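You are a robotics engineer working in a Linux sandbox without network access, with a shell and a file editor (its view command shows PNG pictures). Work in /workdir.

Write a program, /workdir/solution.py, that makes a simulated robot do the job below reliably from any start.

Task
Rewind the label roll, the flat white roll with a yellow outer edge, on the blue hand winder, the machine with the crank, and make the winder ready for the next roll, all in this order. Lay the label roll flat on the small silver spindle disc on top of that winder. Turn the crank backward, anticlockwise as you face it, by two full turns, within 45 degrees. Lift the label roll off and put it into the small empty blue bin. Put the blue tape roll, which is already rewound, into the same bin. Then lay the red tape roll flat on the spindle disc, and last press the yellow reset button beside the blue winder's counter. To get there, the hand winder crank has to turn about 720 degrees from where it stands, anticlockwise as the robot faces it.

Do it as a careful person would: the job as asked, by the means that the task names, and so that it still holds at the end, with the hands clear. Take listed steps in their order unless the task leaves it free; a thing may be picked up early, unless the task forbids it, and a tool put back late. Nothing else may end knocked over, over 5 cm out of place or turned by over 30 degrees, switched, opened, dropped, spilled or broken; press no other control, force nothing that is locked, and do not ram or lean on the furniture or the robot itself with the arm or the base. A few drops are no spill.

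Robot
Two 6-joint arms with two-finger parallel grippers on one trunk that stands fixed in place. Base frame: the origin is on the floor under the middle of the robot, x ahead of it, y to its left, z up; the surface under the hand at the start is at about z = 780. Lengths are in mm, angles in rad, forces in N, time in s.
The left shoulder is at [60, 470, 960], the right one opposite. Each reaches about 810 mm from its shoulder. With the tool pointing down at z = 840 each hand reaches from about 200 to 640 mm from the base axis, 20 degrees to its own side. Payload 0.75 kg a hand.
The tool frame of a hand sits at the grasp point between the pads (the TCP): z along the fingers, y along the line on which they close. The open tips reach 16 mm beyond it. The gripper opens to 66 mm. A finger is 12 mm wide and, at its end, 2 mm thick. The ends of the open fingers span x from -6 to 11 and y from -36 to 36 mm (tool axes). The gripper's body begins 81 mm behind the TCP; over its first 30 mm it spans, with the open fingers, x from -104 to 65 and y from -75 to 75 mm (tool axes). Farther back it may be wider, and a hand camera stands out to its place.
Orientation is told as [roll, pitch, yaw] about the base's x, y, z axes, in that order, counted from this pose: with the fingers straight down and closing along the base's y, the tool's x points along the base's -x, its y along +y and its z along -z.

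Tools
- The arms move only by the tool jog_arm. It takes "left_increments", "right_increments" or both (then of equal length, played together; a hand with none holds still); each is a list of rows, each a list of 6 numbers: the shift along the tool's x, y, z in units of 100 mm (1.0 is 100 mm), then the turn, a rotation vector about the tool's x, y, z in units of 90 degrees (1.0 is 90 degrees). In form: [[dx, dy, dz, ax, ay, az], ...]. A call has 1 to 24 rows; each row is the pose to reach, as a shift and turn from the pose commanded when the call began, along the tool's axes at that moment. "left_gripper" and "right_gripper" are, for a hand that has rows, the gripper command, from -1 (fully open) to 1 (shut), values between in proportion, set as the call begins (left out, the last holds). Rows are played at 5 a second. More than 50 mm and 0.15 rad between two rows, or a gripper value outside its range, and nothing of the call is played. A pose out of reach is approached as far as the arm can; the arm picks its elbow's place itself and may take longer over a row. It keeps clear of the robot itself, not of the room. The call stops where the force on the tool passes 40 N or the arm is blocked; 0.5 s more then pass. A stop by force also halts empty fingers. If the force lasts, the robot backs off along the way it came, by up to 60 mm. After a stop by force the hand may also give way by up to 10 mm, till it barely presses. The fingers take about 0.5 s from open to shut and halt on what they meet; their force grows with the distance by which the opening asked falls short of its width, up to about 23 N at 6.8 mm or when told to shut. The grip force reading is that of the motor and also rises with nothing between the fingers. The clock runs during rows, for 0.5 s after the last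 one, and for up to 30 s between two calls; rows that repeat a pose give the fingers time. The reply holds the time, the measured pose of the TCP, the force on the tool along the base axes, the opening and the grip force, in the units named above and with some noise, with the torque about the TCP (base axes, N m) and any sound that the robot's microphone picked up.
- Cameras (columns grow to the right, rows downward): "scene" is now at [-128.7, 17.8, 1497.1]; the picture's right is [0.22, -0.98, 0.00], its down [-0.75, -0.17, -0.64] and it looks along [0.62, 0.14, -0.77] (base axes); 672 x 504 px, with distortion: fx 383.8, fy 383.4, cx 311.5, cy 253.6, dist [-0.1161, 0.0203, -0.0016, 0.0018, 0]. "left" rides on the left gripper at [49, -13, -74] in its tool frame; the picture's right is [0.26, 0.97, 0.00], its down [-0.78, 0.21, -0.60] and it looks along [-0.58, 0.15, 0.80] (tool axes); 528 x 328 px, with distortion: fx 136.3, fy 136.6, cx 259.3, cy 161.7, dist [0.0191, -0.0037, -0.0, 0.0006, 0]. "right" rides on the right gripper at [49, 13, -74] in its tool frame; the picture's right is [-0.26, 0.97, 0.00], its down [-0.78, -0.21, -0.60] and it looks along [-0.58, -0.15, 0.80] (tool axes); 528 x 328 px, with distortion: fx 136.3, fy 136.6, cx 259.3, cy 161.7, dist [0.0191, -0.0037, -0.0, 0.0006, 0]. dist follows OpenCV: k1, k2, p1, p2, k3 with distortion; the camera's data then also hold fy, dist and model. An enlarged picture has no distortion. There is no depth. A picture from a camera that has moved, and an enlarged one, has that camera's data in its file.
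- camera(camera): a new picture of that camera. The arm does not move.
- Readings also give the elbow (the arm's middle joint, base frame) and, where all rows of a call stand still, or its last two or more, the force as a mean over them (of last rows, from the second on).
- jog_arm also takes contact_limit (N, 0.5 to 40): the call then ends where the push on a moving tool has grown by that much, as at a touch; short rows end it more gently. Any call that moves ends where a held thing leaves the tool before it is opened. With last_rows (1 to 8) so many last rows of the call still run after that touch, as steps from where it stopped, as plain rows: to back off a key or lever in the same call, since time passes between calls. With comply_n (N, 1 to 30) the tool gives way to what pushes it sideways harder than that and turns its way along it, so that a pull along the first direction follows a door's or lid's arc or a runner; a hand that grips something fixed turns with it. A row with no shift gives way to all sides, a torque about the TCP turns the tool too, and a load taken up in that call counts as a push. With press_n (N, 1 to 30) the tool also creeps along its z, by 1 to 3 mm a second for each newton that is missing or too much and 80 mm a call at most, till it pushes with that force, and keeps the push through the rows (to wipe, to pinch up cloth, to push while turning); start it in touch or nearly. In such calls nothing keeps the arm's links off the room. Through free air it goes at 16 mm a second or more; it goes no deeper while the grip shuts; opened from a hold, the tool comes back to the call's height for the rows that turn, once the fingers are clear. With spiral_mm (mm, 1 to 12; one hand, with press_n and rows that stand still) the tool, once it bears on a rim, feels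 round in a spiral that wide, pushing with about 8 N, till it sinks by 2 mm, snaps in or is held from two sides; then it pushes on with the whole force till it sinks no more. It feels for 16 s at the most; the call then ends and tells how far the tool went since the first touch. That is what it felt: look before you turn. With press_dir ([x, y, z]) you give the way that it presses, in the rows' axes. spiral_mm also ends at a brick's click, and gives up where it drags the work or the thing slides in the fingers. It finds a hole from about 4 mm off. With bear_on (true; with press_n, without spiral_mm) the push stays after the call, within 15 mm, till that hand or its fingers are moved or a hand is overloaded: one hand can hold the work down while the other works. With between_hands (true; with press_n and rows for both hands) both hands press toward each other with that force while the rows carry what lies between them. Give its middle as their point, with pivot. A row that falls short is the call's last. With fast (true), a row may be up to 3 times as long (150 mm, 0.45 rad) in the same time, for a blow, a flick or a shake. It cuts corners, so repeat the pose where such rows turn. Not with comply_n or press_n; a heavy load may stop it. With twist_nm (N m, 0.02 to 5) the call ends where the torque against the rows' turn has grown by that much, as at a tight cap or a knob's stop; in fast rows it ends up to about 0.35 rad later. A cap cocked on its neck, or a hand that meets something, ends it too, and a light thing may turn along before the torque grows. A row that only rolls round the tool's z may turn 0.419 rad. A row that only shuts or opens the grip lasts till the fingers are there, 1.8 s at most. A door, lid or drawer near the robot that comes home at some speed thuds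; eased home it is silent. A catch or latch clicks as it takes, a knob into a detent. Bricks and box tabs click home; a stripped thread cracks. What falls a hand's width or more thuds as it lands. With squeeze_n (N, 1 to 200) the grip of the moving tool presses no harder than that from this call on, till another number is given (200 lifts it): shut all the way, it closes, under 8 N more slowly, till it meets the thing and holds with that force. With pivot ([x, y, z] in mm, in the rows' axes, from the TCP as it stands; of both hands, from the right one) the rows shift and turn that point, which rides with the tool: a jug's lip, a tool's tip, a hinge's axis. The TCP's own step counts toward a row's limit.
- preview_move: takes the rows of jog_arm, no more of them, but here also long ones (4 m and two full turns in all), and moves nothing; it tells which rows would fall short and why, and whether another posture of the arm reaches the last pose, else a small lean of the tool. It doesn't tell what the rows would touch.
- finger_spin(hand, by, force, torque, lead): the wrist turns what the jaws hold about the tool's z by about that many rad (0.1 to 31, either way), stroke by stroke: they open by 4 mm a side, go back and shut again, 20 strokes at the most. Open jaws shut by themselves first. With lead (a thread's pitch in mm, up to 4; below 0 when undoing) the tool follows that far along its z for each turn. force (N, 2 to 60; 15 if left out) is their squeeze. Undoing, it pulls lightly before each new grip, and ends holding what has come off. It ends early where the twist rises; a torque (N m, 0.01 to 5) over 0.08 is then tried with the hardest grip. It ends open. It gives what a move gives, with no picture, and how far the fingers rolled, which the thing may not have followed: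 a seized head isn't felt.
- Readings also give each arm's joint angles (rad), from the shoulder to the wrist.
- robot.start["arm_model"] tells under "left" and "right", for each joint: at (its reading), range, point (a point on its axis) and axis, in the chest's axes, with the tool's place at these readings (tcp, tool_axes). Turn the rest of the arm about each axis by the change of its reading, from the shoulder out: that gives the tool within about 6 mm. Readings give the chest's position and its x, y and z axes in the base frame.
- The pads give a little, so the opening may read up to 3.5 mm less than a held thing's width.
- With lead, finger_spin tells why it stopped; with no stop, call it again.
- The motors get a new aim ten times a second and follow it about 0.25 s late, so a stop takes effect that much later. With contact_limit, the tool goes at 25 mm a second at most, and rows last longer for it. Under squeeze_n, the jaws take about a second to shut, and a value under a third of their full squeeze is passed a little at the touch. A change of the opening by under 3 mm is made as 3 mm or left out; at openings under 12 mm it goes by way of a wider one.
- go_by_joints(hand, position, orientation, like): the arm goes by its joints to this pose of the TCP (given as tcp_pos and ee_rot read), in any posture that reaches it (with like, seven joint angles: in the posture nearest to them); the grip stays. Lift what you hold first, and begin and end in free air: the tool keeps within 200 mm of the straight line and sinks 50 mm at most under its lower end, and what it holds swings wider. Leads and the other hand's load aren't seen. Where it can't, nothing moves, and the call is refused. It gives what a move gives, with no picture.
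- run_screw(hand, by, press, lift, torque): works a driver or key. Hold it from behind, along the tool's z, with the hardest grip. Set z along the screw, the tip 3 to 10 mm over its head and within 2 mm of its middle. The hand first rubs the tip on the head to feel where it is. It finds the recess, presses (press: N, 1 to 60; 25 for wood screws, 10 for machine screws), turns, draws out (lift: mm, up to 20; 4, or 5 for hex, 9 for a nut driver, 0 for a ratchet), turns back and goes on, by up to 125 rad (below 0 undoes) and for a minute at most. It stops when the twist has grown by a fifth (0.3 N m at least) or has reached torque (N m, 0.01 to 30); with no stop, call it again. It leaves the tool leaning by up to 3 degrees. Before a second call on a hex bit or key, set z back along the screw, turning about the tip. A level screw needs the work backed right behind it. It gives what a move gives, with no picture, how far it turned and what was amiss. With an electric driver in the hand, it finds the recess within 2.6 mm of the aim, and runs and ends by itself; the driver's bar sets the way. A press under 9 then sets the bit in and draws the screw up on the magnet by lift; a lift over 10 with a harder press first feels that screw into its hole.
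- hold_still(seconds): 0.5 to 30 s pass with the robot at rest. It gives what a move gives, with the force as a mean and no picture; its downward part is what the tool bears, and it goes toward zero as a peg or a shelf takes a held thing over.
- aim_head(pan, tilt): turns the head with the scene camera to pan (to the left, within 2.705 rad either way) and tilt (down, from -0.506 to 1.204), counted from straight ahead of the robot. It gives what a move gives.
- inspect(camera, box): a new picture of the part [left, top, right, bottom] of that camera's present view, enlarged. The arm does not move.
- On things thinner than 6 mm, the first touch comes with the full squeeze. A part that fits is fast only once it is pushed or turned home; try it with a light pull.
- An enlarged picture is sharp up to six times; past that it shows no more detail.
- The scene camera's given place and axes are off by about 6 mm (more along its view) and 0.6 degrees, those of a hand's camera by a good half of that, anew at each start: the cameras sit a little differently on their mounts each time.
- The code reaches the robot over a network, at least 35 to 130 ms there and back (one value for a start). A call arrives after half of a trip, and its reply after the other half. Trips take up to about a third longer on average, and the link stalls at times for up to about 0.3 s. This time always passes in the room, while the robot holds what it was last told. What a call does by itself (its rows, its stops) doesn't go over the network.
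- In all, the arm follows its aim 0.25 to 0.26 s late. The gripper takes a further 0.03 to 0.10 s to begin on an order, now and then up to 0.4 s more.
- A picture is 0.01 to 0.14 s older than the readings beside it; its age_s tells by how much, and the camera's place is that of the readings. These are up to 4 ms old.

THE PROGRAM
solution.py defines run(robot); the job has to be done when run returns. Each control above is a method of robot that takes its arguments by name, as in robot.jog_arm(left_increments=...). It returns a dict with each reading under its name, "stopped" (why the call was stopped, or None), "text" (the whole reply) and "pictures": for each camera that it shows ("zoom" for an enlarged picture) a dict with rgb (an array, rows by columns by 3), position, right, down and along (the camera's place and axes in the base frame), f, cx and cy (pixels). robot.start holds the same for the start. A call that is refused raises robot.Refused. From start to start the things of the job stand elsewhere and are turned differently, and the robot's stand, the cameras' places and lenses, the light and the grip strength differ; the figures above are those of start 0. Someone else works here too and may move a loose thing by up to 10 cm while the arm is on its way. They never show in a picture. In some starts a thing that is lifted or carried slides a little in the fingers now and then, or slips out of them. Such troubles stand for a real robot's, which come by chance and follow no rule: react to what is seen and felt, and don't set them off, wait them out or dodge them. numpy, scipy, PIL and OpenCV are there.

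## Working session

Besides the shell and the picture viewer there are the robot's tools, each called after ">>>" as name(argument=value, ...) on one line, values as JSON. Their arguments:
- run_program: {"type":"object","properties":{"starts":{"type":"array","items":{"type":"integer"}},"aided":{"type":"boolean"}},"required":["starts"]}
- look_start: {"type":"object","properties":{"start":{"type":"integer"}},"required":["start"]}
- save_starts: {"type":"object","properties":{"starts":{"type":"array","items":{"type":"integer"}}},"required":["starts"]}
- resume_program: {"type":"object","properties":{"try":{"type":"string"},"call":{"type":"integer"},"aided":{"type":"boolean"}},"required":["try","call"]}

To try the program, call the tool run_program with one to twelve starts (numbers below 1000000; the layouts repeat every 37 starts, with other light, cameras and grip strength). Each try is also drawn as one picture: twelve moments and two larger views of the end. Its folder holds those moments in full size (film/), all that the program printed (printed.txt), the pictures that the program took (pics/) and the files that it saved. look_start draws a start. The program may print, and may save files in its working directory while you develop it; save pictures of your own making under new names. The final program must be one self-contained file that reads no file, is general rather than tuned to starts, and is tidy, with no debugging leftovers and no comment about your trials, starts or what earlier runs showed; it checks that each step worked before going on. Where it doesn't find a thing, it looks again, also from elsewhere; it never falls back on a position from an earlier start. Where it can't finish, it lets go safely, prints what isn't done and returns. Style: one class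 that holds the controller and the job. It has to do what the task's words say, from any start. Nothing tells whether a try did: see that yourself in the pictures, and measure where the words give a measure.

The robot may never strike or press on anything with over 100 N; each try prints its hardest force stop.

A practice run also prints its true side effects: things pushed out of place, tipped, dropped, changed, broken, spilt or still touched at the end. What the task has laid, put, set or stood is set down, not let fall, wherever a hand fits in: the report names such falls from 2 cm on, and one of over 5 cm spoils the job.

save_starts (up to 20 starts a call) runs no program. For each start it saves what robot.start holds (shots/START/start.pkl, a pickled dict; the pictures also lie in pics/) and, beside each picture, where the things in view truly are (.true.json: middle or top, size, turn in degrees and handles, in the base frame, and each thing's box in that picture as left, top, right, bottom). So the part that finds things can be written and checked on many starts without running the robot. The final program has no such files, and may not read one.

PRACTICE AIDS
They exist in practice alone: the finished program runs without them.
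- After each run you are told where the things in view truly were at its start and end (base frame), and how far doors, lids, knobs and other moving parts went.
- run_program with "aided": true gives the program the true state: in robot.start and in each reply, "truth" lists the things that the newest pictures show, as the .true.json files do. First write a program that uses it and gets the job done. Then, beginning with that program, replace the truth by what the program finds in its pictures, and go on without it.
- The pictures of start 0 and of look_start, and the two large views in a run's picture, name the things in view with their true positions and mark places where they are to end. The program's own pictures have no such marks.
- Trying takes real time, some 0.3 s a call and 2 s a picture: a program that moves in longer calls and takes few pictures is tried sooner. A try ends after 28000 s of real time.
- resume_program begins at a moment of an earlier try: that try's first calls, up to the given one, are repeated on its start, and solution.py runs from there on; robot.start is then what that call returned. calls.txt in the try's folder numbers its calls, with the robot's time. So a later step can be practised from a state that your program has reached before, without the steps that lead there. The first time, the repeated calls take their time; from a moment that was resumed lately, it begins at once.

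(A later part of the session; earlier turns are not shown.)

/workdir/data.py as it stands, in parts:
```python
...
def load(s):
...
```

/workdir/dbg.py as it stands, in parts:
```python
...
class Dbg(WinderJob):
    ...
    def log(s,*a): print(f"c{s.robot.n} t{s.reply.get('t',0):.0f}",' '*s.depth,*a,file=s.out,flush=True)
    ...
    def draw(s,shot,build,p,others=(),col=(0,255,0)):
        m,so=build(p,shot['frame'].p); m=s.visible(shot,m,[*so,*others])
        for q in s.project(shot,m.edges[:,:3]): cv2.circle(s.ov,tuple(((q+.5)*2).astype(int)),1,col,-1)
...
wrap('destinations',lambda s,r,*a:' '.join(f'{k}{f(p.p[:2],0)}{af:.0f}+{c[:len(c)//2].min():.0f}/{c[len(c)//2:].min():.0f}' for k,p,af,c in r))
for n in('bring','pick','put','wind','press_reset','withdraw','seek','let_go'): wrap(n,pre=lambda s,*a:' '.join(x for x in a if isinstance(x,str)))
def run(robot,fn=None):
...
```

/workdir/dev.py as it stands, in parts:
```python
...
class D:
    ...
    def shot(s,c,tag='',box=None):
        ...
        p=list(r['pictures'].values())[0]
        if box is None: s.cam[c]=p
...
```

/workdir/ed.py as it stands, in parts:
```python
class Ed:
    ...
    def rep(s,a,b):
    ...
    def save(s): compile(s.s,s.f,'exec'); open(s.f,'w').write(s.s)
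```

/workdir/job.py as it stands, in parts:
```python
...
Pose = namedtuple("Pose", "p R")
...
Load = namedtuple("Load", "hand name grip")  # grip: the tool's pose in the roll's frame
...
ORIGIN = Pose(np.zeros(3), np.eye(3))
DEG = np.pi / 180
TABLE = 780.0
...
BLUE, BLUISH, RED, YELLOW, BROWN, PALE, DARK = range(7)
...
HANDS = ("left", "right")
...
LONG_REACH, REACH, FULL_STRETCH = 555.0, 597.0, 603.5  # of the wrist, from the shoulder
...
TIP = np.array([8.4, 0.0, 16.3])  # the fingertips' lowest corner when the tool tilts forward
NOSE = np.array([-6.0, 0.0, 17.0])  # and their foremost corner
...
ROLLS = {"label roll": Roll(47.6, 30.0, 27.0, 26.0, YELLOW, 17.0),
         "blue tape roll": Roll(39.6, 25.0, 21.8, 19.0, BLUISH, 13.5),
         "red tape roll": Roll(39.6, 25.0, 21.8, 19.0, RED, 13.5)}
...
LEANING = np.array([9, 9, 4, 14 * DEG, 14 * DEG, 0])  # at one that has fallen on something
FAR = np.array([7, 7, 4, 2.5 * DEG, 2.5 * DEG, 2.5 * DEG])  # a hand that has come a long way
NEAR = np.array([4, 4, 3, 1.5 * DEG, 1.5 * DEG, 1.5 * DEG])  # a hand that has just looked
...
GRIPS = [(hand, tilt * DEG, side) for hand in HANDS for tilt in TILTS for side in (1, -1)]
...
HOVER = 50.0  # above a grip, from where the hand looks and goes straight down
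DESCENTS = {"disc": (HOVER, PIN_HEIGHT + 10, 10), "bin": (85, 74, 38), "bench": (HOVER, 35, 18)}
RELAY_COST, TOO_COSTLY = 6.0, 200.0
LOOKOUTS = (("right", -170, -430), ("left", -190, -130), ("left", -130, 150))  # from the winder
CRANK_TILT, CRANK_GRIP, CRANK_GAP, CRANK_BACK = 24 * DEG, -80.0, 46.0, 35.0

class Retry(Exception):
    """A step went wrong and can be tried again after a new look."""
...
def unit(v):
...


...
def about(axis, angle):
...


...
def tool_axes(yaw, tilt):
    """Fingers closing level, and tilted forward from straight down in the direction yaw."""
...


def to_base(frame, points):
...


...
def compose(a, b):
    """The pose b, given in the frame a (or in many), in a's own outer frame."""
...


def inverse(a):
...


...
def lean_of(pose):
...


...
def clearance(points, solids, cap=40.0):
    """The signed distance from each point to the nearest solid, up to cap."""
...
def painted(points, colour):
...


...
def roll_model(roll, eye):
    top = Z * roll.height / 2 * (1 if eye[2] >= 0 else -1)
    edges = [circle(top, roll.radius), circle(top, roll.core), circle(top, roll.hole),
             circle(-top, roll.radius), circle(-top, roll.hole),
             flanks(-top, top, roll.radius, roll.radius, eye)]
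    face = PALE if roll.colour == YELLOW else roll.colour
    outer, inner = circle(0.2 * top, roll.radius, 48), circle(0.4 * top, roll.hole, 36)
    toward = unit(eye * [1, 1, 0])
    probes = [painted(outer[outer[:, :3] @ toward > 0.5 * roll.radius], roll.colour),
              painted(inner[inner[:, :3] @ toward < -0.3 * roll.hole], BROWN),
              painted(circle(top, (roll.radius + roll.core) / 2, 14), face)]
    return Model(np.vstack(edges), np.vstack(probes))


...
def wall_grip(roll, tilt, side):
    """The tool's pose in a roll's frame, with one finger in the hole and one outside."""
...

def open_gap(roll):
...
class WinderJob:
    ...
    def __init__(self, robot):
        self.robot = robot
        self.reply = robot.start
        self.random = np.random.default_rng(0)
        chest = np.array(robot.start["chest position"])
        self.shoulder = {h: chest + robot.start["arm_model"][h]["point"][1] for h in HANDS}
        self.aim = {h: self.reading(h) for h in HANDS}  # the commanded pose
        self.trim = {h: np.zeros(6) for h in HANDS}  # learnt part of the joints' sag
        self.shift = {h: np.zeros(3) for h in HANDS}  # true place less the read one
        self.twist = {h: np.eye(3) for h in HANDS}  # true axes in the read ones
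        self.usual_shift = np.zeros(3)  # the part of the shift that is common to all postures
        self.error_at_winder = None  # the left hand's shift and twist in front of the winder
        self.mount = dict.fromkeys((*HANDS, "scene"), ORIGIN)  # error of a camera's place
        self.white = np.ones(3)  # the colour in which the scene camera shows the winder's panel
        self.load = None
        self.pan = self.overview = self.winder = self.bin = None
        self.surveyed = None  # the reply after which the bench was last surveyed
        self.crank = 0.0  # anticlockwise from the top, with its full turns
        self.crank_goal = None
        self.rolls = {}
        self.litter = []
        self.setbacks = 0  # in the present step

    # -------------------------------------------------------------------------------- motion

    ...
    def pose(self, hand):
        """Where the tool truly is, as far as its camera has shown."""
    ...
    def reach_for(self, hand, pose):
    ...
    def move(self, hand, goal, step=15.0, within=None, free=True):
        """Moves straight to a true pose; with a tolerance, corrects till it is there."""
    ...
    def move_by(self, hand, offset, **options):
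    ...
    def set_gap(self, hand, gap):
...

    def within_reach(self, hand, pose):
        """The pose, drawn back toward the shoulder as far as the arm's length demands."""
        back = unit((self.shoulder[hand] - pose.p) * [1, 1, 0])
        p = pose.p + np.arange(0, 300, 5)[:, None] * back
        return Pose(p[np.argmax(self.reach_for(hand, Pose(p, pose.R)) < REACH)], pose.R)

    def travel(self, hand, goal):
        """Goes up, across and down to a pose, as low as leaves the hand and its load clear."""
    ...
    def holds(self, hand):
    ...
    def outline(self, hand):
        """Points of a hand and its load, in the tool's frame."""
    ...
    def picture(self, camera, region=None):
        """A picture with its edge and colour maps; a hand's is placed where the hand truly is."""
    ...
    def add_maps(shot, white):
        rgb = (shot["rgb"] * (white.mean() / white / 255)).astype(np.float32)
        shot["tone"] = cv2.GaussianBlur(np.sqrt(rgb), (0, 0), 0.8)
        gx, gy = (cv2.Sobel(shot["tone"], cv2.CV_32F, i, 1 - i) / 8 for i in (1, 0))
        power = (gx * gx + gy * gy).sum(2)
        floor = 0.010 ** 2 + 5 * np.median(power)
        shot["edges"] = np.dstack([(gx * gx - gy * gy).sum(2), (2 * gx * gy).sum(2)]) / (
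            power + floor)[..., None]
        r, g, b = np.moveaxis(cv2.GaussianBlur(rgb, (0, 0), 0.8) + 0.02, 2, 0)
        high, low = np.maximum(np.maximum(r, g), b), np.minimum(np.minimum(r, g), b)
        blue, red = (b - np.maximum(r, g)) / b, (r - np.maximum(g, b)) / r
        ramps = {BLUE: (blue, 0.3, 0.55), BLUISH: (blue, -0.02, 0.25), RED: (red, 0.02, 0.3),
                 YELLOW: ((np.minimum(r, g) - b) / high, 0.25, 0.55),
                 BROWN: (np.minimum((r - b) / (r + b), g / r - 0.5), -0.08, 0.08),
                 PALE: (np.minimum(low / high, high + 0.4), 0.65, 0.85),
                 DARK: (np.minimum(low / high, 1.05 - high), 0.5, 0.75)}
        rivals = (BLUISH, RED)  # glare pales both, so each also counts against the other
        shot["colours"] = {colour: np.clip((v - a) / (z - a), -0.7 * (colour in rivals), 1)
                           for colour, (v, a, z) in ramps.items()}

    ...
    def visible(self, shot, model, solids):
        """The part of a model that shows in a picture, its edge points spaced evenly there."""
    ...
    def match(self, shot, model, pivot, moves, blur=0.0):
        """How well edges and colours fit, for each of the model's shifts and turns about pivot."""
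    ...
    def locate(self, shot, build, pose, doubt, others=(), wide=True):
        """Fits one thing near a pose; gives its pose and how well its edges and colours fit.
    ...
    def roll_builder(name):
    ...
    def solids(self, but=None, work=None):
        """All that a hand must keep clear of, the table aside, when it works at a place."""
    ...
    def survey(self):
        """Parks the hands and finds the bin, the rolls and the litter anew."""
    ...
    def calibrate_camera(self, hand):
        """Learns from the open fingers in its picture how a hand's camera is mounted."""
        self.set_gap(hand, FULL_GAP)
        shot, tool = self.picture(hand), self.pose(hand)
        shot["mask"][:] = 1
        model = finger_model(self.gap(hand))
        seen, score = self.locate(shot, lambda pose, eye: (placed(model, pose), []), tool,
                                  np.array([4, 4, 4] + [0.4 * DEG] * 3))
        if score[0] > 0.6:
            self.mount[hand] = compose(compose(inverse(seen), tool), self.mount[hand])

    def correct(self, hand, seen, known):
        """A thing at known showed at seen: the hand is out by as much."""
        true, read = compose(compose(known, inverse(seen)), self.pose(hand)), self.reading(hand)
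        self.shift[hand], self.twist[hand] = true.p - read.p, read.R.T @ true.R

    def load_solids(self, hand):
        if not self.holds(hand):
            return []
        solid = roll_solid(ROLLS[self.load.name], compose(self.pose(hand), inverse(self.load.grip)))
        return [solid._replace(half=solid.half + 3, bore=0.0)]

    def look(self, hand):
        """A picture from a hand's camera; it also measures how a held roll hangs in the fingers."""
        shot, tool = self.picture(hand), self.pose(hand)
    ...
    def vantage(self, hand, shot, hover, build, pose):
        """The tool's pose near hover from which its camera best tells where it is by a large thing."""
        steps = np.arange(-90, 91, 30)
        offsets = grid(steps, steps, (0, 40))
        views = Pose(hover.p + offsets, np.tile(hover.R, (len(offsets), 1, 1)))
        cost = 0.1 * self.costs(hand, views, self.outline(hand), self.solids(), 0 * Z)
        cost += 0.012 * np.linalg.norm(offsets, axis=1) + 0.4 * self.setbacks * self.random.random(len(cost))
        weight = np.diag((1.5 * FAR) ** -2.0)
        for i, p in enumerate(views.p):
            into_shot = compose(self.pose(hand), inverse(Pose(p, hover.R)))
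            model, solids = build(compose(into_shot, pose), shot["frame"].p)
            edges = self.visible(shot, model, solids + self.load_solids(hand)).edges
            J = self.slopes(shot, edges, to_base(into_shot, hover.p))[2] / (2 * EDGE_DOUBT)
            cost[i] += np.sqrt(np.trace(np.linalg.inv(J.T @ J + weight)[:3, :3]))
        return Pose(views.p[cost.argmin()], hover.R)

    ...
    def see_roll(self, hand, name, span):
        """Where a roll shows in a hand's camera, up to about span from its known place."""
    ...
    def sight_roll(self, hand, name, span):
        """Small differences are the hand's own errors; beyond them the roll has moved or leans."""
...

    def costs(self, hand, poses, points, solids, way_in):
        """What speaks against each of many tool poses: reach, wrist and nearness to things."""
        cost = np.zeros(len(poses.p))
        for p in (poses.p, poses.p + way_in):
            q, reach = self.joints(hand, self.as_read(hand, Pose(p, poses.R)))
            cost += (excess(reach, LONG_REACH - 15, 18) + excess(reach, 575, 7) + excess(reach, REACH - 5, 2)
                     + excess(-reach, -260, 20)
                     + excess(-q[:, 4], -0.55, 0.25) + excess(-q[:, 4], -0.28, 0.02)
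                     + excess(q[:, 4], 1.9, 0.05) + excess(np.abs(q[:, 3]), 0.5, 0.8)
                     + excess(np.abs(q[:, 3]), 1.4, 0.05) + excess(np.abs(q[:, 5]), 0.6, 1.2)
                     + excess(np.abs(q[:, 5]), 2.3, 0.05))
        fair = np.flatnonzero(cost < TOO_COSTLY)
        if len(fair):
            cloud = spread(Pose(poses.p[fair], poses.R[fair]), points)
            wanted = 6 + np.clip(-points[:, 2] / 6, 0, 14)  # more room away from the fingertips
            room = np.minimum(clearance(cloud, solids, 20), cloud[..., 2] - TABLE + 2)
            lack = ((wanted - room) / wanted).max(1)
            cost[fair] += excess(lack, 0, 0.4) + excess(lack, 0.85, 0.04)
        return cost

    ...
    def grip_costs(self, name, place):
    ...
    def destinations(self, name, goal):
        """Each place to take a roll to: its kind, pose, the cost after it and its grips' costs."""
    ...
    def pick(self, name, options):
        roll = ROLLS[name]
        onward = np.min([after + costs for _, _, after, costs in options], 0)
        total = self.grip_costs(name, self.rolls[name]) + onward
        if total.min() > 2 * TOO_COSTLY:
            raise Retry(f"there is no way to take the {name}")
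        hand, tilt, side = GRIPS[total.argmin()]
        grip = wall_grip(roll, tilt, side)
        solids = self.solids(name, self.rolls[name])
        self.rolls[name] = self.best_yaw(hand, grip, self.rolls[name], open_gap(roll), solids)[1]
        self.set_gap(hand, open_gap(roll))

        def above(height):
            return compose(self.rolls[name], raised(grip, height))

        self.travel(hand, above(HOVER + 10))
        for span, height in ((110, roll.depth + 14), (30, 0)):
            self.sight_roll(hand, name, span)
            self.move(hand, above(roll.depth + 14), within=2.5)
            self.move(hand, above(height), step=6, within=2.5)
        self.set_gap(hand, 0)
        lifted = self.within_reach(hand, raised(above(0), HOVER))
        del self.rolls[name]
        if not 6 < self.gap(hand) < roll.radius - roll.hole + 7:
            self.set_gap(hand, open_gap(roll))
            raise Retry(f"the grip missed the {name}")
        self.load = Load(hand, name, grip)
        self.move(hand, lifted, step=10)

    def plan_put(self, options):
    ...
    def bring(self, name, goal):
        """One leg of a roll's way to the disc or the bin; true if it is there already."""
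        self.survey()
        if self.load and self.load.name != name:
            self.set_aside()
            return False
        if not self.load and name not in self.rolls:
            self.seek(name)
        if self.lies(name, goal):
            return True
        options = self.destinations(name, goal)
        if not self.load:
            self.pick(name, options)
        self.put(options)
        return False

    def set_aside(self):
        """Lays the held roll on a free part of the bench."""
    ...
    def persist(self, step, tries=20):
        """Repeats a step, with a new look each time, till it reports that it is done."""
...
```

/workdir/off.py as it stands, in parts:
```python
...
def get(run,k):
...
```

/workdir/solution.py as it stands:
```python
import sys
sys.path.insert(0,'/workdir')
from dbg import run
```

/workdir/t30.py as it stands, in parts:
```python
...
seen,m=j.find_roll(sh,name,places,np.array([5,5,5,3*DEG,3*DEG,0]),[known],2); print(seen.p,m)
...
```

View /workdir/v/m.png

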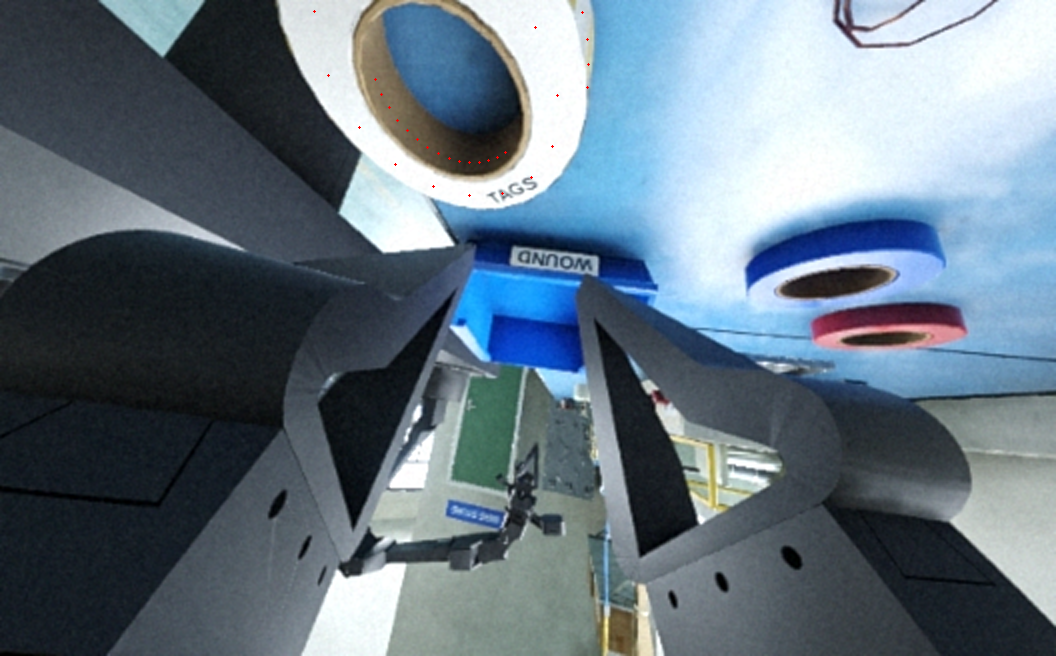

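```bash
cd /workdir && cat ed.py && python3 - <<'E'
from ed import Ed
e=Ed('job.py')
e.rep('''    toward = unit(eye * [1, 1, 0])
    probes = [painted(outer[outer[:, :3] @ toward > 0.5 * roll.radius], roll.colour),
              painted(inner[inner[:, :3] @ toward < -0.3 * roll.hole], BROWN),
''','''    outward = [(unit(eye - ring[:, :3]) * np.cross(ring[:, 3:], Z)).sum(1) for ring in (outer, inner)]
    probes = [painted(outer[outward[0] > 0.28], roll.colour), painted(inner[outward[1] < -0.2], BROWN),
''')
e.rep('''        rgb = (shot["rgb"] * (white.mean() / white / 255)).astype(np.float32)
''','''        gains = white.mean() / white
        rgb = (shot["rgb"] * (gains / 255)).astype(np.float32)
''')
e.rep('''        r, g, b = np.moveaxis(cv2.GaussianBlur(rgb, (0, 0), 0.8) + 0.02, 2, 0)
''','''        rgb = np.minimum(rgb, np.float32(gains.min()))  # what is overexposed stays white
        r, g, b = np.moveaxis(cv2.GaussianBlur(rgb, (0, 0), 0.8) + 0.02, 2, 0)
''')
e.rep('''        shot, tool = self.picture(hand), self.pose(hand)
        if self.holds(hand):
            seen, score = self.locate(shot, self.roll_builder(self.load.name),
                                      compose(tool, inverse(self.load.grip)),
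                                      np.array([4, 4, 4, 7 * DEG, 7 * DEG, 0]))
            if score[0] > 0.35:
                self.load = self.load._replace(grip=compose(inverse(seen), tool))
        return shot
''','''        shot, tool = self.picture(hand), self.pose(hand)
        if not self.holds(hand):
            return shot
        _, name, before = self.load

        def fit(grip, doubt):
            seen, score = self.locate(shot, self.roll_builder(name), compose(tool, inverse(grip)), doubt)
            return compose(inverse(seen), tool), score[0] * (score[1] > 0.3)

        grip, merit = fit(before, HELD)
        if merit < 0.6:
            fits = [fit(wall_grip(ROLLS[name], tilt * DEG, np.sign(before.p[1])), 1.5 * HELD)
                    for tilt in range(-25, 56, 20)]
            fits.append(fit(max(fits, key=lambda rival: rival[1])[0], HELD))
            grip, merit = max([(grip, merit), *fits], key=lambda rival: rival[1])
        if merit > 0.45:
            self.load = Load(hand, name, grip)
            if grip.R[2] @ before.R[2] < np.cos(22 * DEG):
                raise Retry(f"the {name} has swung round in the fingers")
        return shot
''')
e.rep('''FAR = np.array([7, 7, 4,''','''HELD = np.array([4, 4, 4, 7 * DEG, 7 * DEG, 0])  # at one in the fingers
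FAR = np.array([7, 7, 4,''')
e.rep('''        cost = 0.1 * self.costs(hand, views, self.outline(hand), self.solids(), 0 * Z)
        cost += 0.012 * np.linalg.norm(offsets, axis=1) + 0.4 * self.setbacks * self.random.random(len(cost))
''','''        cost = 0.1 * self.costs(hand, views, self.outline(hand), self.solids(), 0 * Z)
        cost += 0.012 * np.linalg.norm(offsets, axis=1) + self.whim(len(cost))
''')
e.rep('''    def costs(self, hand, poses, points, solids, way_in):
        """What speaks against each of many tool poses: reach, wrist and nearness to things."""
        cost = np.zeros(len(poses.p))
''','''    def whim(self, count):
        """Random costs that grow with the setbacks, so that a failed way is not always taken again."""
        return min(self.setbacks, 6) ** 1.5 / 3 * self.random.random(count)

    def costs(self, hand, poses, points, solids, way_in):
        """What speaks against each of many tool poses: reach, wrist and nearness to things."""
        cost = self.whim(len(poses.p))
''')
e.rep('''        total = self.grip_costs(name, self.rolls[name]) + onward
''','''        total = self.grip_costs(name, self.rolls[name]) + onward + self.whim(len(GRIPS))
''')
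e.rep('''        self.load = Load(hand, name, grip)
        self.move(hand, lifted, step=10)
''','''        self.load, self.fumbles = Load(hand, name, grip), 0
        self.move(hand, lifted, step=10)

    def draw_nearer(self, hand, name):
        """Drags a roll that lies too far off for a grip, with the shut fingertips in its hole."""
        roll, place = ROLLS[name], self.rolls[name].p
        out = unit((place - self.shoulder[hand]) * [1, 1, 0])
        R = tool_axes(np.arctan2(out[1], out[0]), DRAG_TILT)
        angles = np.arange(-45, 46, 15) * DEG
        ways = -DRAG_LENGTH * about(Z, angles) @ out
        tracks = place + ways[:, None] * np.linspace(0.3, 1, 5)[:, None]
        room = clearance(tracks, self.solids(but=name), roll.radius + 15).min(1)
        way = ways[np.argmax(room - 5 * np.abs(angles))]

        def hook(height):
            tips = self.rolls[name].p - 10 * out + (roll.height / 2 + height) * Z
            return self.within_reach(hand, Pose(tips - R @ TIP, R), REACH - 5)

        self.set_gap(hand, open_gap(roll))
        for span, height, go in ((110, HOVER, self.travel), (30, 16, self.move)):
            go(hand, hook(height))
            self.sight_roll(hand, name, span)
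        self.set_gap(hand, 0)
        down = hook(-11)
        if (self.rolls[name].p - to_base(down, TIP)) @ out > roll.radius - 4:
            raise Retry(f"the {name} is out of reach")
        self.move(hand, down, step=5)
        self.move(hand, Pose(down.p + way, R), step=8)
        self.rolls[name] = Pose(self.rolls[name].p + way, np.eye(3))
        self.move_by(hand, 40 * Z, step=8)
''')
e.rep('''    def within_reach(self, hand, pose):
        """The pose, drawn back toward the shoulder as far as the arm's length demands."""
        back = unit((self.shoulder[hand] - pose.p) * [1, 1, 0])
        p = pose.p + np.arange(0, 300, 5)[:, None] * back
        return Pose(p[np.argmax(self.reach_for(hand, Pose(p, pose.R)) < REACH)], pose.R)
''','''    def within_reach(self, hand, pose, reach=REACH):
        """The pose, drawn back toward the shoulder as far as the arm's length demands."""
        back = unit((self.shoulder[hand] - pose.p) * [1, 1, 0])
        p = pose.p + np.arange(0, 300, 2.5)[:, None] * back
        return Pose(p[np.argmax(self.reach_for(hand, Pose(p, pose.R)) < reach)], pose.R)
''')
e.rep('''RELAY_COST, TOO_COSTLY = 6.0, 200.0
''','''RELAY_COST, TOO_COSTLY = 6.0, 200.0
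GRIP_RANGE, DRAG_TILT, DRAG_LENGTH = 745.0, 56 * DEG, 85.0  # on the bench, from under a shoulder
''')
e.rep('''        if self.load and self.load.name != name:
            self.set_aside()
''','''        if self.load and (self.load.name != name or self.fumbles > 3):
            self.set_aside()
''')
e.rep('''            return True
        options = self.destinations(name, goal)
''','''            return True
        if not self.load and self.rolls[name].p[2] < TABLE + 20:
            distance, hand = min((np.linalg.norm((self.rolls[name].p - self.shoulder[h])[:2]), h) for h in HANDS)
            if distance > GRIP_RANGE:
                self.draw_nearer(hand, name)
                return False
        options = self.destinations(name, goal)
''')
e.rep('''        self.surveyed = None
        if self.load and self.gap''','''        self.surveyed, self.fumbles = None, self.fumbles + 1
        if self.load and self.gap''')
e.rep('''        self.setbacks = 0  # in the present step
''','''        self.setbacks = 0  # in the present step
        self.fumbles = 0  # setbacks since a roll was last taken up
''')
e.save()
E
sed -i "s/for n in('bring','pick',/for n in('draw_nearer','bring','pick',/" dbg.py
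python3 t30.py; cat > t31.py <<'E'
from off import *
import sys,time
ims=[]
for run,k in (('017_start53',13),('017_start53',14),('017_start53',16),('017_start53',17),('014_start28',39),('013_start10',35)):
    j,sh,T=get(run,k); h=j.load.hand; b=j.load.grip; t=time.time()
    try: j.look(h); r='ok'
    except Retry as e: r=str(e)
    g=j.load.grip; pose=compose(j.pose(h),inverse(g)); m,so=j.roll_builder(j.load.name)(pose,sh['frame'].p); m=j.visible(sh,m,so)
    print(run,k,r,b.p,g.p,'tilt',lean_of(b)/DEG,lean_of(g)/DEG,g.R[2],j.match(sh,m,pose.p,np.zeros((1,6)))[0],time.time()-t)
    ims.append(cv2.resize(draw(j,sh,m.edges,gamma=1),(660,410)))
cv2.imwrite('v/m.png',np.vstack([np.hstack(ims[:3]),np.hstack(ims[3:])]))
E
python3 t31.py
```

```text
class Ed:
    def __init__(s,f='job.py'): s.f=f; s.s=open(f).read()
    def rep(s,a,b):
        assert s.s.count(a)==1,(s.s.count(a),a)
        s.s=s.s.replace(a,b)
    def cut(s,a,b,new):
        assert s.s.count(a)==1,(s.s.count(a),a)
        i=s.s.index(a); j=s.s.index(b,i+1); s.s=s.s[:i]+new+s.s[j:]
    def save(s): compile(s.s,s.f,'exec'); open(s.f,'w').write(s.s)
[311.59 149.26 789.69] 0.859744921718961
4 18 [[1. 1. 1. 1. 1. 1. 1. 1. 1. 1. 1. 1. 1. 1. 1. 1. 1. 1.]] [[145 131 106]
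 [127 111  87]
 [109  96  75]
 [ 83  72  56]
 [ 46  40  33]
 [ 48  41  33]]
5 11 [[1.   1.   1.   1.   1.   1.   1.   1.   0.91 1.   1.  ]] [[251 255 254]
 [242 249 251]
 [254 254 253]
 [249 252 252]]
white [42. 53. 62.]
017_start53 13 the label roll has swung round in the fingers [-1.24 36.13 13.12] [-8.02 37.98 16.41] tilt 57.33084104566091 16.254274745300986 [-0.28 -0.04 -0.96] [0.84 0.9 ] 1.0850625038146973
017_start53 14 the label roll has swung round in the fingers [-1.24 36.13 13.12] [-7.07 37.63 16.43] tilt 57.33084104566091 14.903540305295396 [-0.25 -0.04 -0.97] [0.83 0.9 ] 0.9987640380859375
017_start53 16 the label roll has swung round in the fingers [-1.24 36.13 13.12] [-6.7  38.7  20.74] tilt 57.33084104566091 14.562539800800263 [-0.25  0.   -0.97] [0.78 0.8 ] 1.0436780452728271
017_start53 17 the label roll has swung round in the fingers [-1.24 36.13 13.12] [-6.42 37.32 16.14] tilt 57.33084104566091 13.764226977423716 [-0.24 -0.01 -0.97] [0.84 0.91] 0.9809713363647461
014_start28 39 the label roll has swung round in the fingers [ 0.   36.3  13.37] [-4.34 38.13 15.48] tilt 45.99999999999999 22.568509089484344 [-0.38 -0.02 -0.92] [0.79 0.94] 0.1333317756652832
013_start10 35 ok [ 2.04 38.13 13.51] [-6.58 38.15 26.04] tilt 37.01060276890509 53.12386594780767 [-0.75  0.27 -0.6 ] [0.54 0.78] 0.9459853172302246
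```

View /workdir/v/m.png

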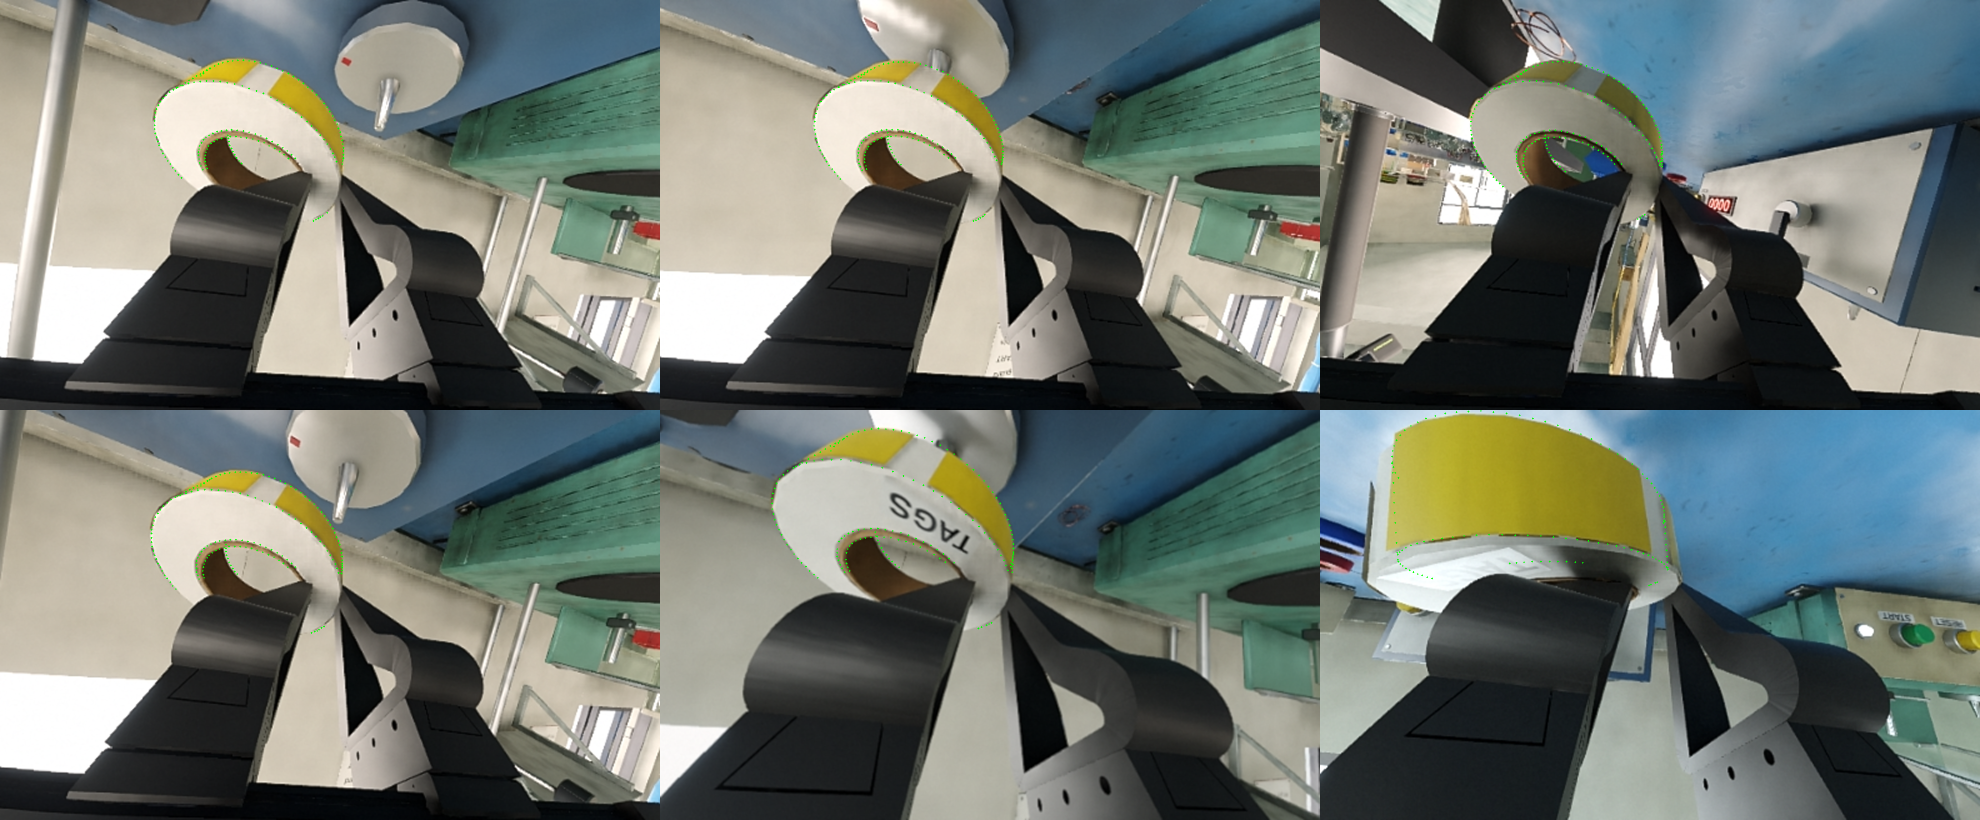

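```bash
cd /workdir && python3 - <<'E'
from ed import Ed
e=Ed('job.py')
e.rep('''            seen, score = self.locate(shot, self.roll_builder(name), compose(tool, inverse(grip)), doubt)
            return compose(inverse(seen), tool), score[0] * (score[1] > 0.3)
''','''            view = dict(shot, frame=compose(compose(grip, inverse(tool)), shot["frame"]))
            seen, score = self.locate(view, self.roll_builder(name), ORIGIN, doubt)
            return compose(inverse(seen), grip), score[0] * (score[1] > 0.3)
''')
e.rep('''            fits = [fit(wall_grip(ROLLS[name], tilt * DEG, np.sign(before.p[1])), 1.5 * HELD)
                    for tilt in range(-25, 56, 20)]
            fits.append(fit(max(fits, key=lambda rival: rival[1])[0], HELD))
            grip, merit = max([(grip, merit), *fits], key=lambda rival: rival[1])
''','''            fits = [fit(wall_grip(ROLLS[name], tilt * DEG, np.sign(before.p[1])), HELD)
                    for tilt in range(-20, 56, 15)]
            fits.append(fit(max(fits, key=lambda rival: rival[1])[0], HELD / 2))
            grip, merit = max([(grip, merit), *fits], key=lambda rival: rival[1])
''')
e.rep('''HELD = np.array([4, 4, 4, 7 * DEG, 7 * DEG, 0])  # at one in the fingers
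''','''HELD = np.array([5, 2.5, 4, 3 * DEG, 8 * DEG, 0])  # at one between the pads, in its own frame
''')
e.save()
E
python3 t31.py; cat > t32.py <<'E'
from off import *
import re,sys
from multiprocessing import Pool
cases=[]
for d in sorted(glob.glob('/workdir/runs/01[3457]_start*')):
    for m in re.finditer(r'load #(\d+) \[(\S+) (\S+)\]',open(d+'/log.txt').read()):
        if not(d.endswith('017_start53') and int(m[1])>17): cases.append((d,int(m[1]),float(m[2])))
def one(c):
    d,k,old=c
    j,sh,T=get(d,k); h=j.load.hand; b=j.load.grip; r=''
    try: j.look(h)
    except Retry as e: r='SWUNG'
    g=j.load.grip; pose=compose(j.pose(h),inverse(g)); m,so=j.roll_builder(j.load.name)(pose,sh['frame'].p); m=j.visible(sh,m,so)
    sc=j.match(sh,m,pose.p,np.zeros((1,6)))[0]
    return d[14:],k,old,sc,g.p,np.arcsin(g.R[2,1])/DEG,(lean_of(g)-lean_of(b))/DEG,r,j.load.name
if __name__=='__main__':
    with Pool(2) as p: R=p.map(one,cases)
    print(len(R),'old',np.mean([r[2] for r in R]),'new',np.mean([r[3][0] for r in R]),'min colour',np.sort([r[3][1] for r in R])[:8])
    for r in R:
        if r[3][0]<0.58 or abs(r[5])>7 or r[7] or r[3][0]<r[2]-.1: print(r[0],r[1],r[2],r[3],r[4],f'{r[5]:.0f} {r[6]:.0f}',r[7],r[8])
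E
time python3 t32.py
```

```text
017_start53 13 the label roll has swung round in the fingers [-1.24 36.13 13.12] [-6.86 38.07 16.59] tilt 57.33084104566091 16.317006310816545 [-0.28 -0.03 -0.96] [0.82 0.9 ] 1.1321558952331543
017_start53 14 the label roll has swung round in the fingers [-1.24 36.13 13.12] [-5.96 37.78 16.41] tilt 57.33084104566091 14.770763629853251 [-0.25 -0.03 -0.97] [0.84 0.9 ] 0.9514195919036865
017_start53 16 the label roll has swung round in the fingers [-1.24 36.13 13.12] [-6.67 38.65 20.3 ] tilt 57.33084104566091 14.478169012284763 [-0.25 -0.   -0.97] [0.77 0.79] 0.9882750511169434
017_start53 17 the label roll has swung round in the fingers [-1.24 36.13 13.12] [-5.9  37.43 16.36] tilt 57.33084104566091 14.105501912238555 [-0.24 -0.01 -0.97] [0.84 0.94] 0.9462881088256836
014_start28 39 the label roll has swung round in the fingers [ 0.   36.3  13.37] [-4.55 38.   16.24] tilt 45.99999999999999 22.833948966157262 [-0.39 -0.01 -0.92] [0.81 0.94] 0.11684370040893555
013_start10 35 ok [ 2.04 38.13 13.51] [ 2.04 38.13 13.51] tilt 37.01060276890509 37.01060276890509 [-0.6   0.01 -0.8 ] [0.12 0.63] 0.8979055881500244
682 old 0.774692082111437 new 0.7788656222007281 min colour [0.31 0.31 0.31 0.63 0.66 0.66 0.67 0.68]
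013_start10 35 0.47 [0.12 0.63] [ 2.04 38.13 13.51] 1 0  label roll
013_start10 36 0.58 [0.55 0.88] [-5.58 38.92 20.34] 15 -1  label roll
013_start10 37 0.61 [0.73 0.73] [-0.43 37.84 16.7 ] 18 -4  label roll
013_start10 39 0.68 [0.71 0.95] [ 0.8  37.13 18.98] 20 -1  label roll
013_start10 40 0.7 [0.72 0.95] [-2.51 37.8  18.12] 20 -0  label roll
013_start10 41 0.69 [0.73 0.88] [-1.41 37.77 17.32] 20 0  label roll
013_start10 42 0.73 [0.71 0.94] [-1.64 37.92 17.46] 20 -0  label roll
014_start21 42 0.55 [0.55 0.99] [-2.46 29.91 13.18] -1 -1  blue tape roll
014_start28 39 0.43 [0.81 0.94] [-4.55 38.   16.24] -1 -23 SWUNG label roll
017_start53 13 0.15 [0.82 0.9 ] [-6.86 38.07 16.59] -2 -41 SWUNG label roll
017_start53 14 0.0 [0.84 0.9 ] [-5.96 37.78 16.41] -2 -43 SWUNG label roll
017_start53 16 0.28 [0.77 0.79] [-6.67 38.65 20.3 ] -0 -43 SWUNG label roll
017_start53 17 0.02 [0.84 0.94] [-5.9  37.43 16.36] -1 -43 SWUNG label roll
real	1m8.264s
user	1m53.619s
sys	0m18.107s
```

```bash
cd /workdir && python3 - <<'E'
from ed import Ed
e=Ed('job.py')
e.rep('np.sign(before.p[1])), HELD)','np.sign(before.p[1])), 1.5 * HELD)')
e.rep('[0], HELD / 2))','[0], HELD))')
e.rep('HELD = np.array([5, 2.5, 4, 3 * DEG, 8 * DEG, 0])','HELD = np.array([4.5, 3, 4, 5 * DEG, 7.5 * DEG, 0])')
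e.save()
E
time python3 t32.py; ls t*.py | tr '\n' ' '; sed -n 1,40p t22.py; cat exp1.py
```

```text
682 old 0.774692082111437 new 0.7801657136294842 min colour [0.31 0.31 0.31 0.63 0.65 0.66 0.67 0.68]
013_start10 35 0.47 [0.61 0.85] [-1.45 37.5  22.09] 16 12  label roll
013_start10 36 0.58 [0.64 0.9 ] [ 0.16 37.88 15.96] 18 -5  label roll
013_start10 37 0.61 [0.69 0.72] [-0.87 38.22 17.28] 18 -4  label roll
013_start10 39 0.68 [0.71 0.95] [ 0.81 37.04 19.24] 20 -1  label roll
013_start10 40 0.7 [0.71 0.95] [-2.75 38.05 18.31] 20 -0  label roll
013_start10 41 0.69 [0.68 0.88] [-1.79 38.03 17.88] 20 1  label roll
013_start10 42 0.73 [0.78 0.93] [-0.56 37.09 15.9 ] 20 -1  label roll
014_start21 42 0.55 [0.55 0.99] [-2.5  29.8  13.44] -1 -1  blue tape roll
014_start28 39 0.43 [0.73 0.92] [-4.06 37.96 15.4 ] -0 -24 SWUNG label roll
015_start58 47 0.52 [0.58 0.92] [-5.15 33.53 11.77] -1 -0  blue tape roll
017_start53 13 0.15 [0.84 0.9 ] [-7.27 38.26 17.23] -2 -40 SWUNG label roll
017_start53 14 0.0 [0.85 0.9 ] [-6.13 37.74 16.42] -2 -42 SWUNG label roll
017_start53 16 0.28 [0.78 0.79] [-6.77 38.64 20.79] 0 -43 SWUNG label roll
017_start53 17 0.02 [0.84 0.95] [-5.83 37.47 16.35] -1 -43 SWUNG label roll
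t1.py t10.py t11.py t12.py t13.py t14.py t15.py t16.py t17.py t18.py t19.py t2.py t20.py t21.py t22.py t23.py t24.py t25.py t26.py t27.py t28.py t29.py t3.py t30.py t31.py t32.py t4.py t5.py t6.py t7.py t8.py t9.py tab.py from off import *
# friction torque seen in the force reading, per start: radial force * lever
for d in sorted(glob.glob('runs/01[234]_*')):
    T=[];Fm=(0,0);R=0
    for f in sorted(glob.glob(d+'/raw/*.pkl')):
        raw,st,tr=pickle.load(open(f,'rb')); j=WinderJob.__new__(WinderJob); j.__dict__.update(st)
        if raw['cam']!='left': continue
        q,r=j.joints('left',j.reading('left')); F=np.linalg.norm(j.reply['left_ft_force']); R=max(R,r)
        if r>530: T.append(F*np.sqrt(303**2-(r/2)**2)/1000); Fm=max(Fm,(round(F),round(r)))
    print(d[5:],f'{max(T or [0]):.1f}',Fm,round(R),end=' | ')
"""dev experiment: the label roll is let fall at awkward places; the program has to carry on"""
import dbg,os,re
from job import *
def fn(s):
    s.persist(s.get_ready)
    n=int(abs(s.robot.start['left_tcp_pos'][0]*10))
    name='label roll'; opts=s.destinations(name,'disc'); s.pick(name,opts); hand=s.load.hand
    kind=CASE(s); a=(n%8)*np.pi/4
    s.expect_winder(); shot=s.look(hand); _,place,frame=s.plan_put(opts)
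    s.travel(hand,s.within_reach(hand,compose(raised(frame,50),s.load.grip)))
    try: s.sight_winder(hand,FAR)
    except Retry: pass
    off=kind*np.array([-abs(np.cos(a)),np.sin(a),0])
    s.move(hand,s.within_reach(hand,compose(Pose(frame.p+off+50*Z,frame.R),s.load.grip)))
    s.log('DROP',off); s.set_gap(hand,45); s.load=None; s.move_by(hand,20*Z); s.robot.hold_still(seconds=1)
    s.log('done',s.persist(lambda:s.bring(name,'bin'),6))
CASE=lambda s:(28,36,44,55)[int(abs(s.robot.start['right_tcp_pos'][0]*10))%4]
def run(robot): dbg.run(robot,fn)
real	1m3.533s
user	1m45.935s
sys	0m16.828s
```

```bash
cd /workdir && cat > t33.py <<'E'
"""regression of roll finding against the logged results"""
from off import *
import re,sys
from multiprocessing import Pool
scene={};hand=[]
for d in sorted(glob.glob('/workdir/runs/01[457]_start*')):
    L=open(d+'/log.txt').read(); bins={int(k) for k in re.findall(r'find_bin #(\d+)',L)}
    for m in re.finditer(r'find_roll #(\d+) (\D+) \[(.*?)\]\[.*?\] (\S+)',L):
        k=int(m[1]); rec=(m[2],np.array(m[3].split(),float),float(m[4]))
        if k in bins: scene.setdefault((d,k),[]).append(rec)
        else: hand.append((d,k,rec))
def sc(c):
    (d,k),recs=c; j,sh,T=get(d,k); j.park=lambda h:None; j.surveyed=None; j.usual_shift=np.zeros(3); j.first_found=lambda f:None
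    got={}; f=j.find_roll
    def g(shot,name,*a,**kw):
        r=f(shot,name,*a,**kw); got[name]=r; return r
    j.find_roll=g; j.survey()
    return [(d[14:],k,'S',n,old,got[n][1],np.linalg.norm(got[n][0].p-p)) for n,p,old in recs if n in got]
def hd(c):
    d,k,(n,p,old)=c; j,sh,T=get(d,k)
    if n not in j.rolls: return []
    got=[]; f=j.find_roll
    j.find_roll=lambda *a,**kw:(got.append(f(*a,**kw)),got[-1])[1]
    try: j.see_roll(sh['cam'],n,110)
    except Retry: pass
    return [(d[14:],k,'H',n,old,got[0][1],np.linalg.norm(got[0][0].p-p))]
if __name__=='__main__':
    with Pool(2) as p: R=sum(p.map(sc,list(scene.items())[::3],1)+p.map(hd,hand[::2],1),[])
    for kind in 'SH': print(kind,sum(r[2]==kind for r in R),np.mean([r[4:6] for r in R if r[2]==kind],0))
    for r in R:
        if (r[6]>4 and max(r[4:6])>.4) or abs(r[4]-r[5])>.12 or (r[2]=='H' and r[5]<.55): print(*r[:5],f'{r[5]:.2f} {r[6]:.0f}')
E
time python3 t33.py; python3 t27.py | tail -5; python3 t23.py HOME=1 | tail -3
```

```text
S 375 [0.79 0.79]
H 188 [0.8  0.85]
014_start42 40 S blue tape roll 0.49 0.68 5
014_start42 54 S blue tape roll 0.5 0.68 6
015_start92 10 H label roll 0.84 0.73 5
017_start52 10 H label roll 0.0 0.86 1
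017_start52 14 H label roll 0.0 0.86 1
017_start52 18 H label roll 0.0 0.85 1
017_start52 22 H label roll 0.0 0.87 0
017_start52 26 H label roll 0.0 0.85 1
017_start52 30 H label roll 0.0 0.85 0
017_start52 34 H label roll 0.0 0.85 0
017_start52 38 H label roll 0.0 0.87 0
017_start52 42 H label roll 0.0 0.86 0
017_start52 46 H label roll 0.0 0.87 1
150 [34.88  0.13] 3.3306690738754696e-15 [-0. -0.  0.] [-2.16  0.31  0.93]
real	6m10.540s
user	11m48.047s
sys	0m12.625s
multiprocessing.pool.RemoteTraceback: 
"""
Traceback (most recent call last):
  File "/workdir/t23.py", line 26, in one
    return d[-11:],k,v,ok,to_local(j.winder,bel)-(R['centre']-hub),max(sc)
                                                                   ~~~^^^^
ValueError: max() iterable argument is empty
"""

The above exception was the direct cause of the following exception:

Traceback (most recent call last):
  File "/workdir/t23.py", line 29, in <module>
    with Pool(2) as p: res=[r for r in p.map(one,cases) if r]
                                       ~~~~~^^^^^^^^^^^
ValueError: max() iterable argument is empty
```

```bash
cd /workdir && cp job.py v/job_018.py && cat > exp2.py <<'E'
"""dev experiment: the red roll is shoved far out; the program has to fetch it"""
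import dbg,os,re
from job import *
def fn(s):
    s.persist(s.get_ready); s.survey()
    n=int(abs(s.robot.start['left_tcp_pos'][0]*10)); D=(755,768,780,792)[n%4]
    name='red tape roll'; hand='right'; s.log('cwd',os.getcwd(),'D',D)
    def shove():
        s.survey()
        out=unit((s.rolls[name].p-s.shoulder[hand])*[1,1,0]); R=tool_axes(np.arctan2(out[1],out[0]),54*DEG)
        at=lambda d,z:Pose(np.r_[(s.shoulder[hand]+d*out)[:2],TABLE+z]-R@NOSE,R)
        d0=np.linalg.norm((s.rolls[name].p-s.shoulder[hand])[:2])
        if d0>745: return True
        s.set_gap(hand,36); s.travel(hand,at(d0-45,70)); s.sight_roll(hand,name,110); s.set_gap(hand,14)
        s.move(hand,at(d0-50,17),step=8,within=3); s.move(hand,at(D-38,17),step=8); s.move_by(hand,-15*out+30*Z)
        return True
    s.persist(shove,3); s.survey(); s.log('DIST',np.linalg.norm((s.rolls[name].p-s.shoulder[hand])[:2]))
    s.log('done',s.persist(lambda:s.bring(name,'disc'),10))
def run(robot): dbg.run(robot,fn)
E
printf "import sys\nsys.path.insert(0,'/workdir')\nfrom exp2 import run\n" > solution.py
```

```text
(no output)
```

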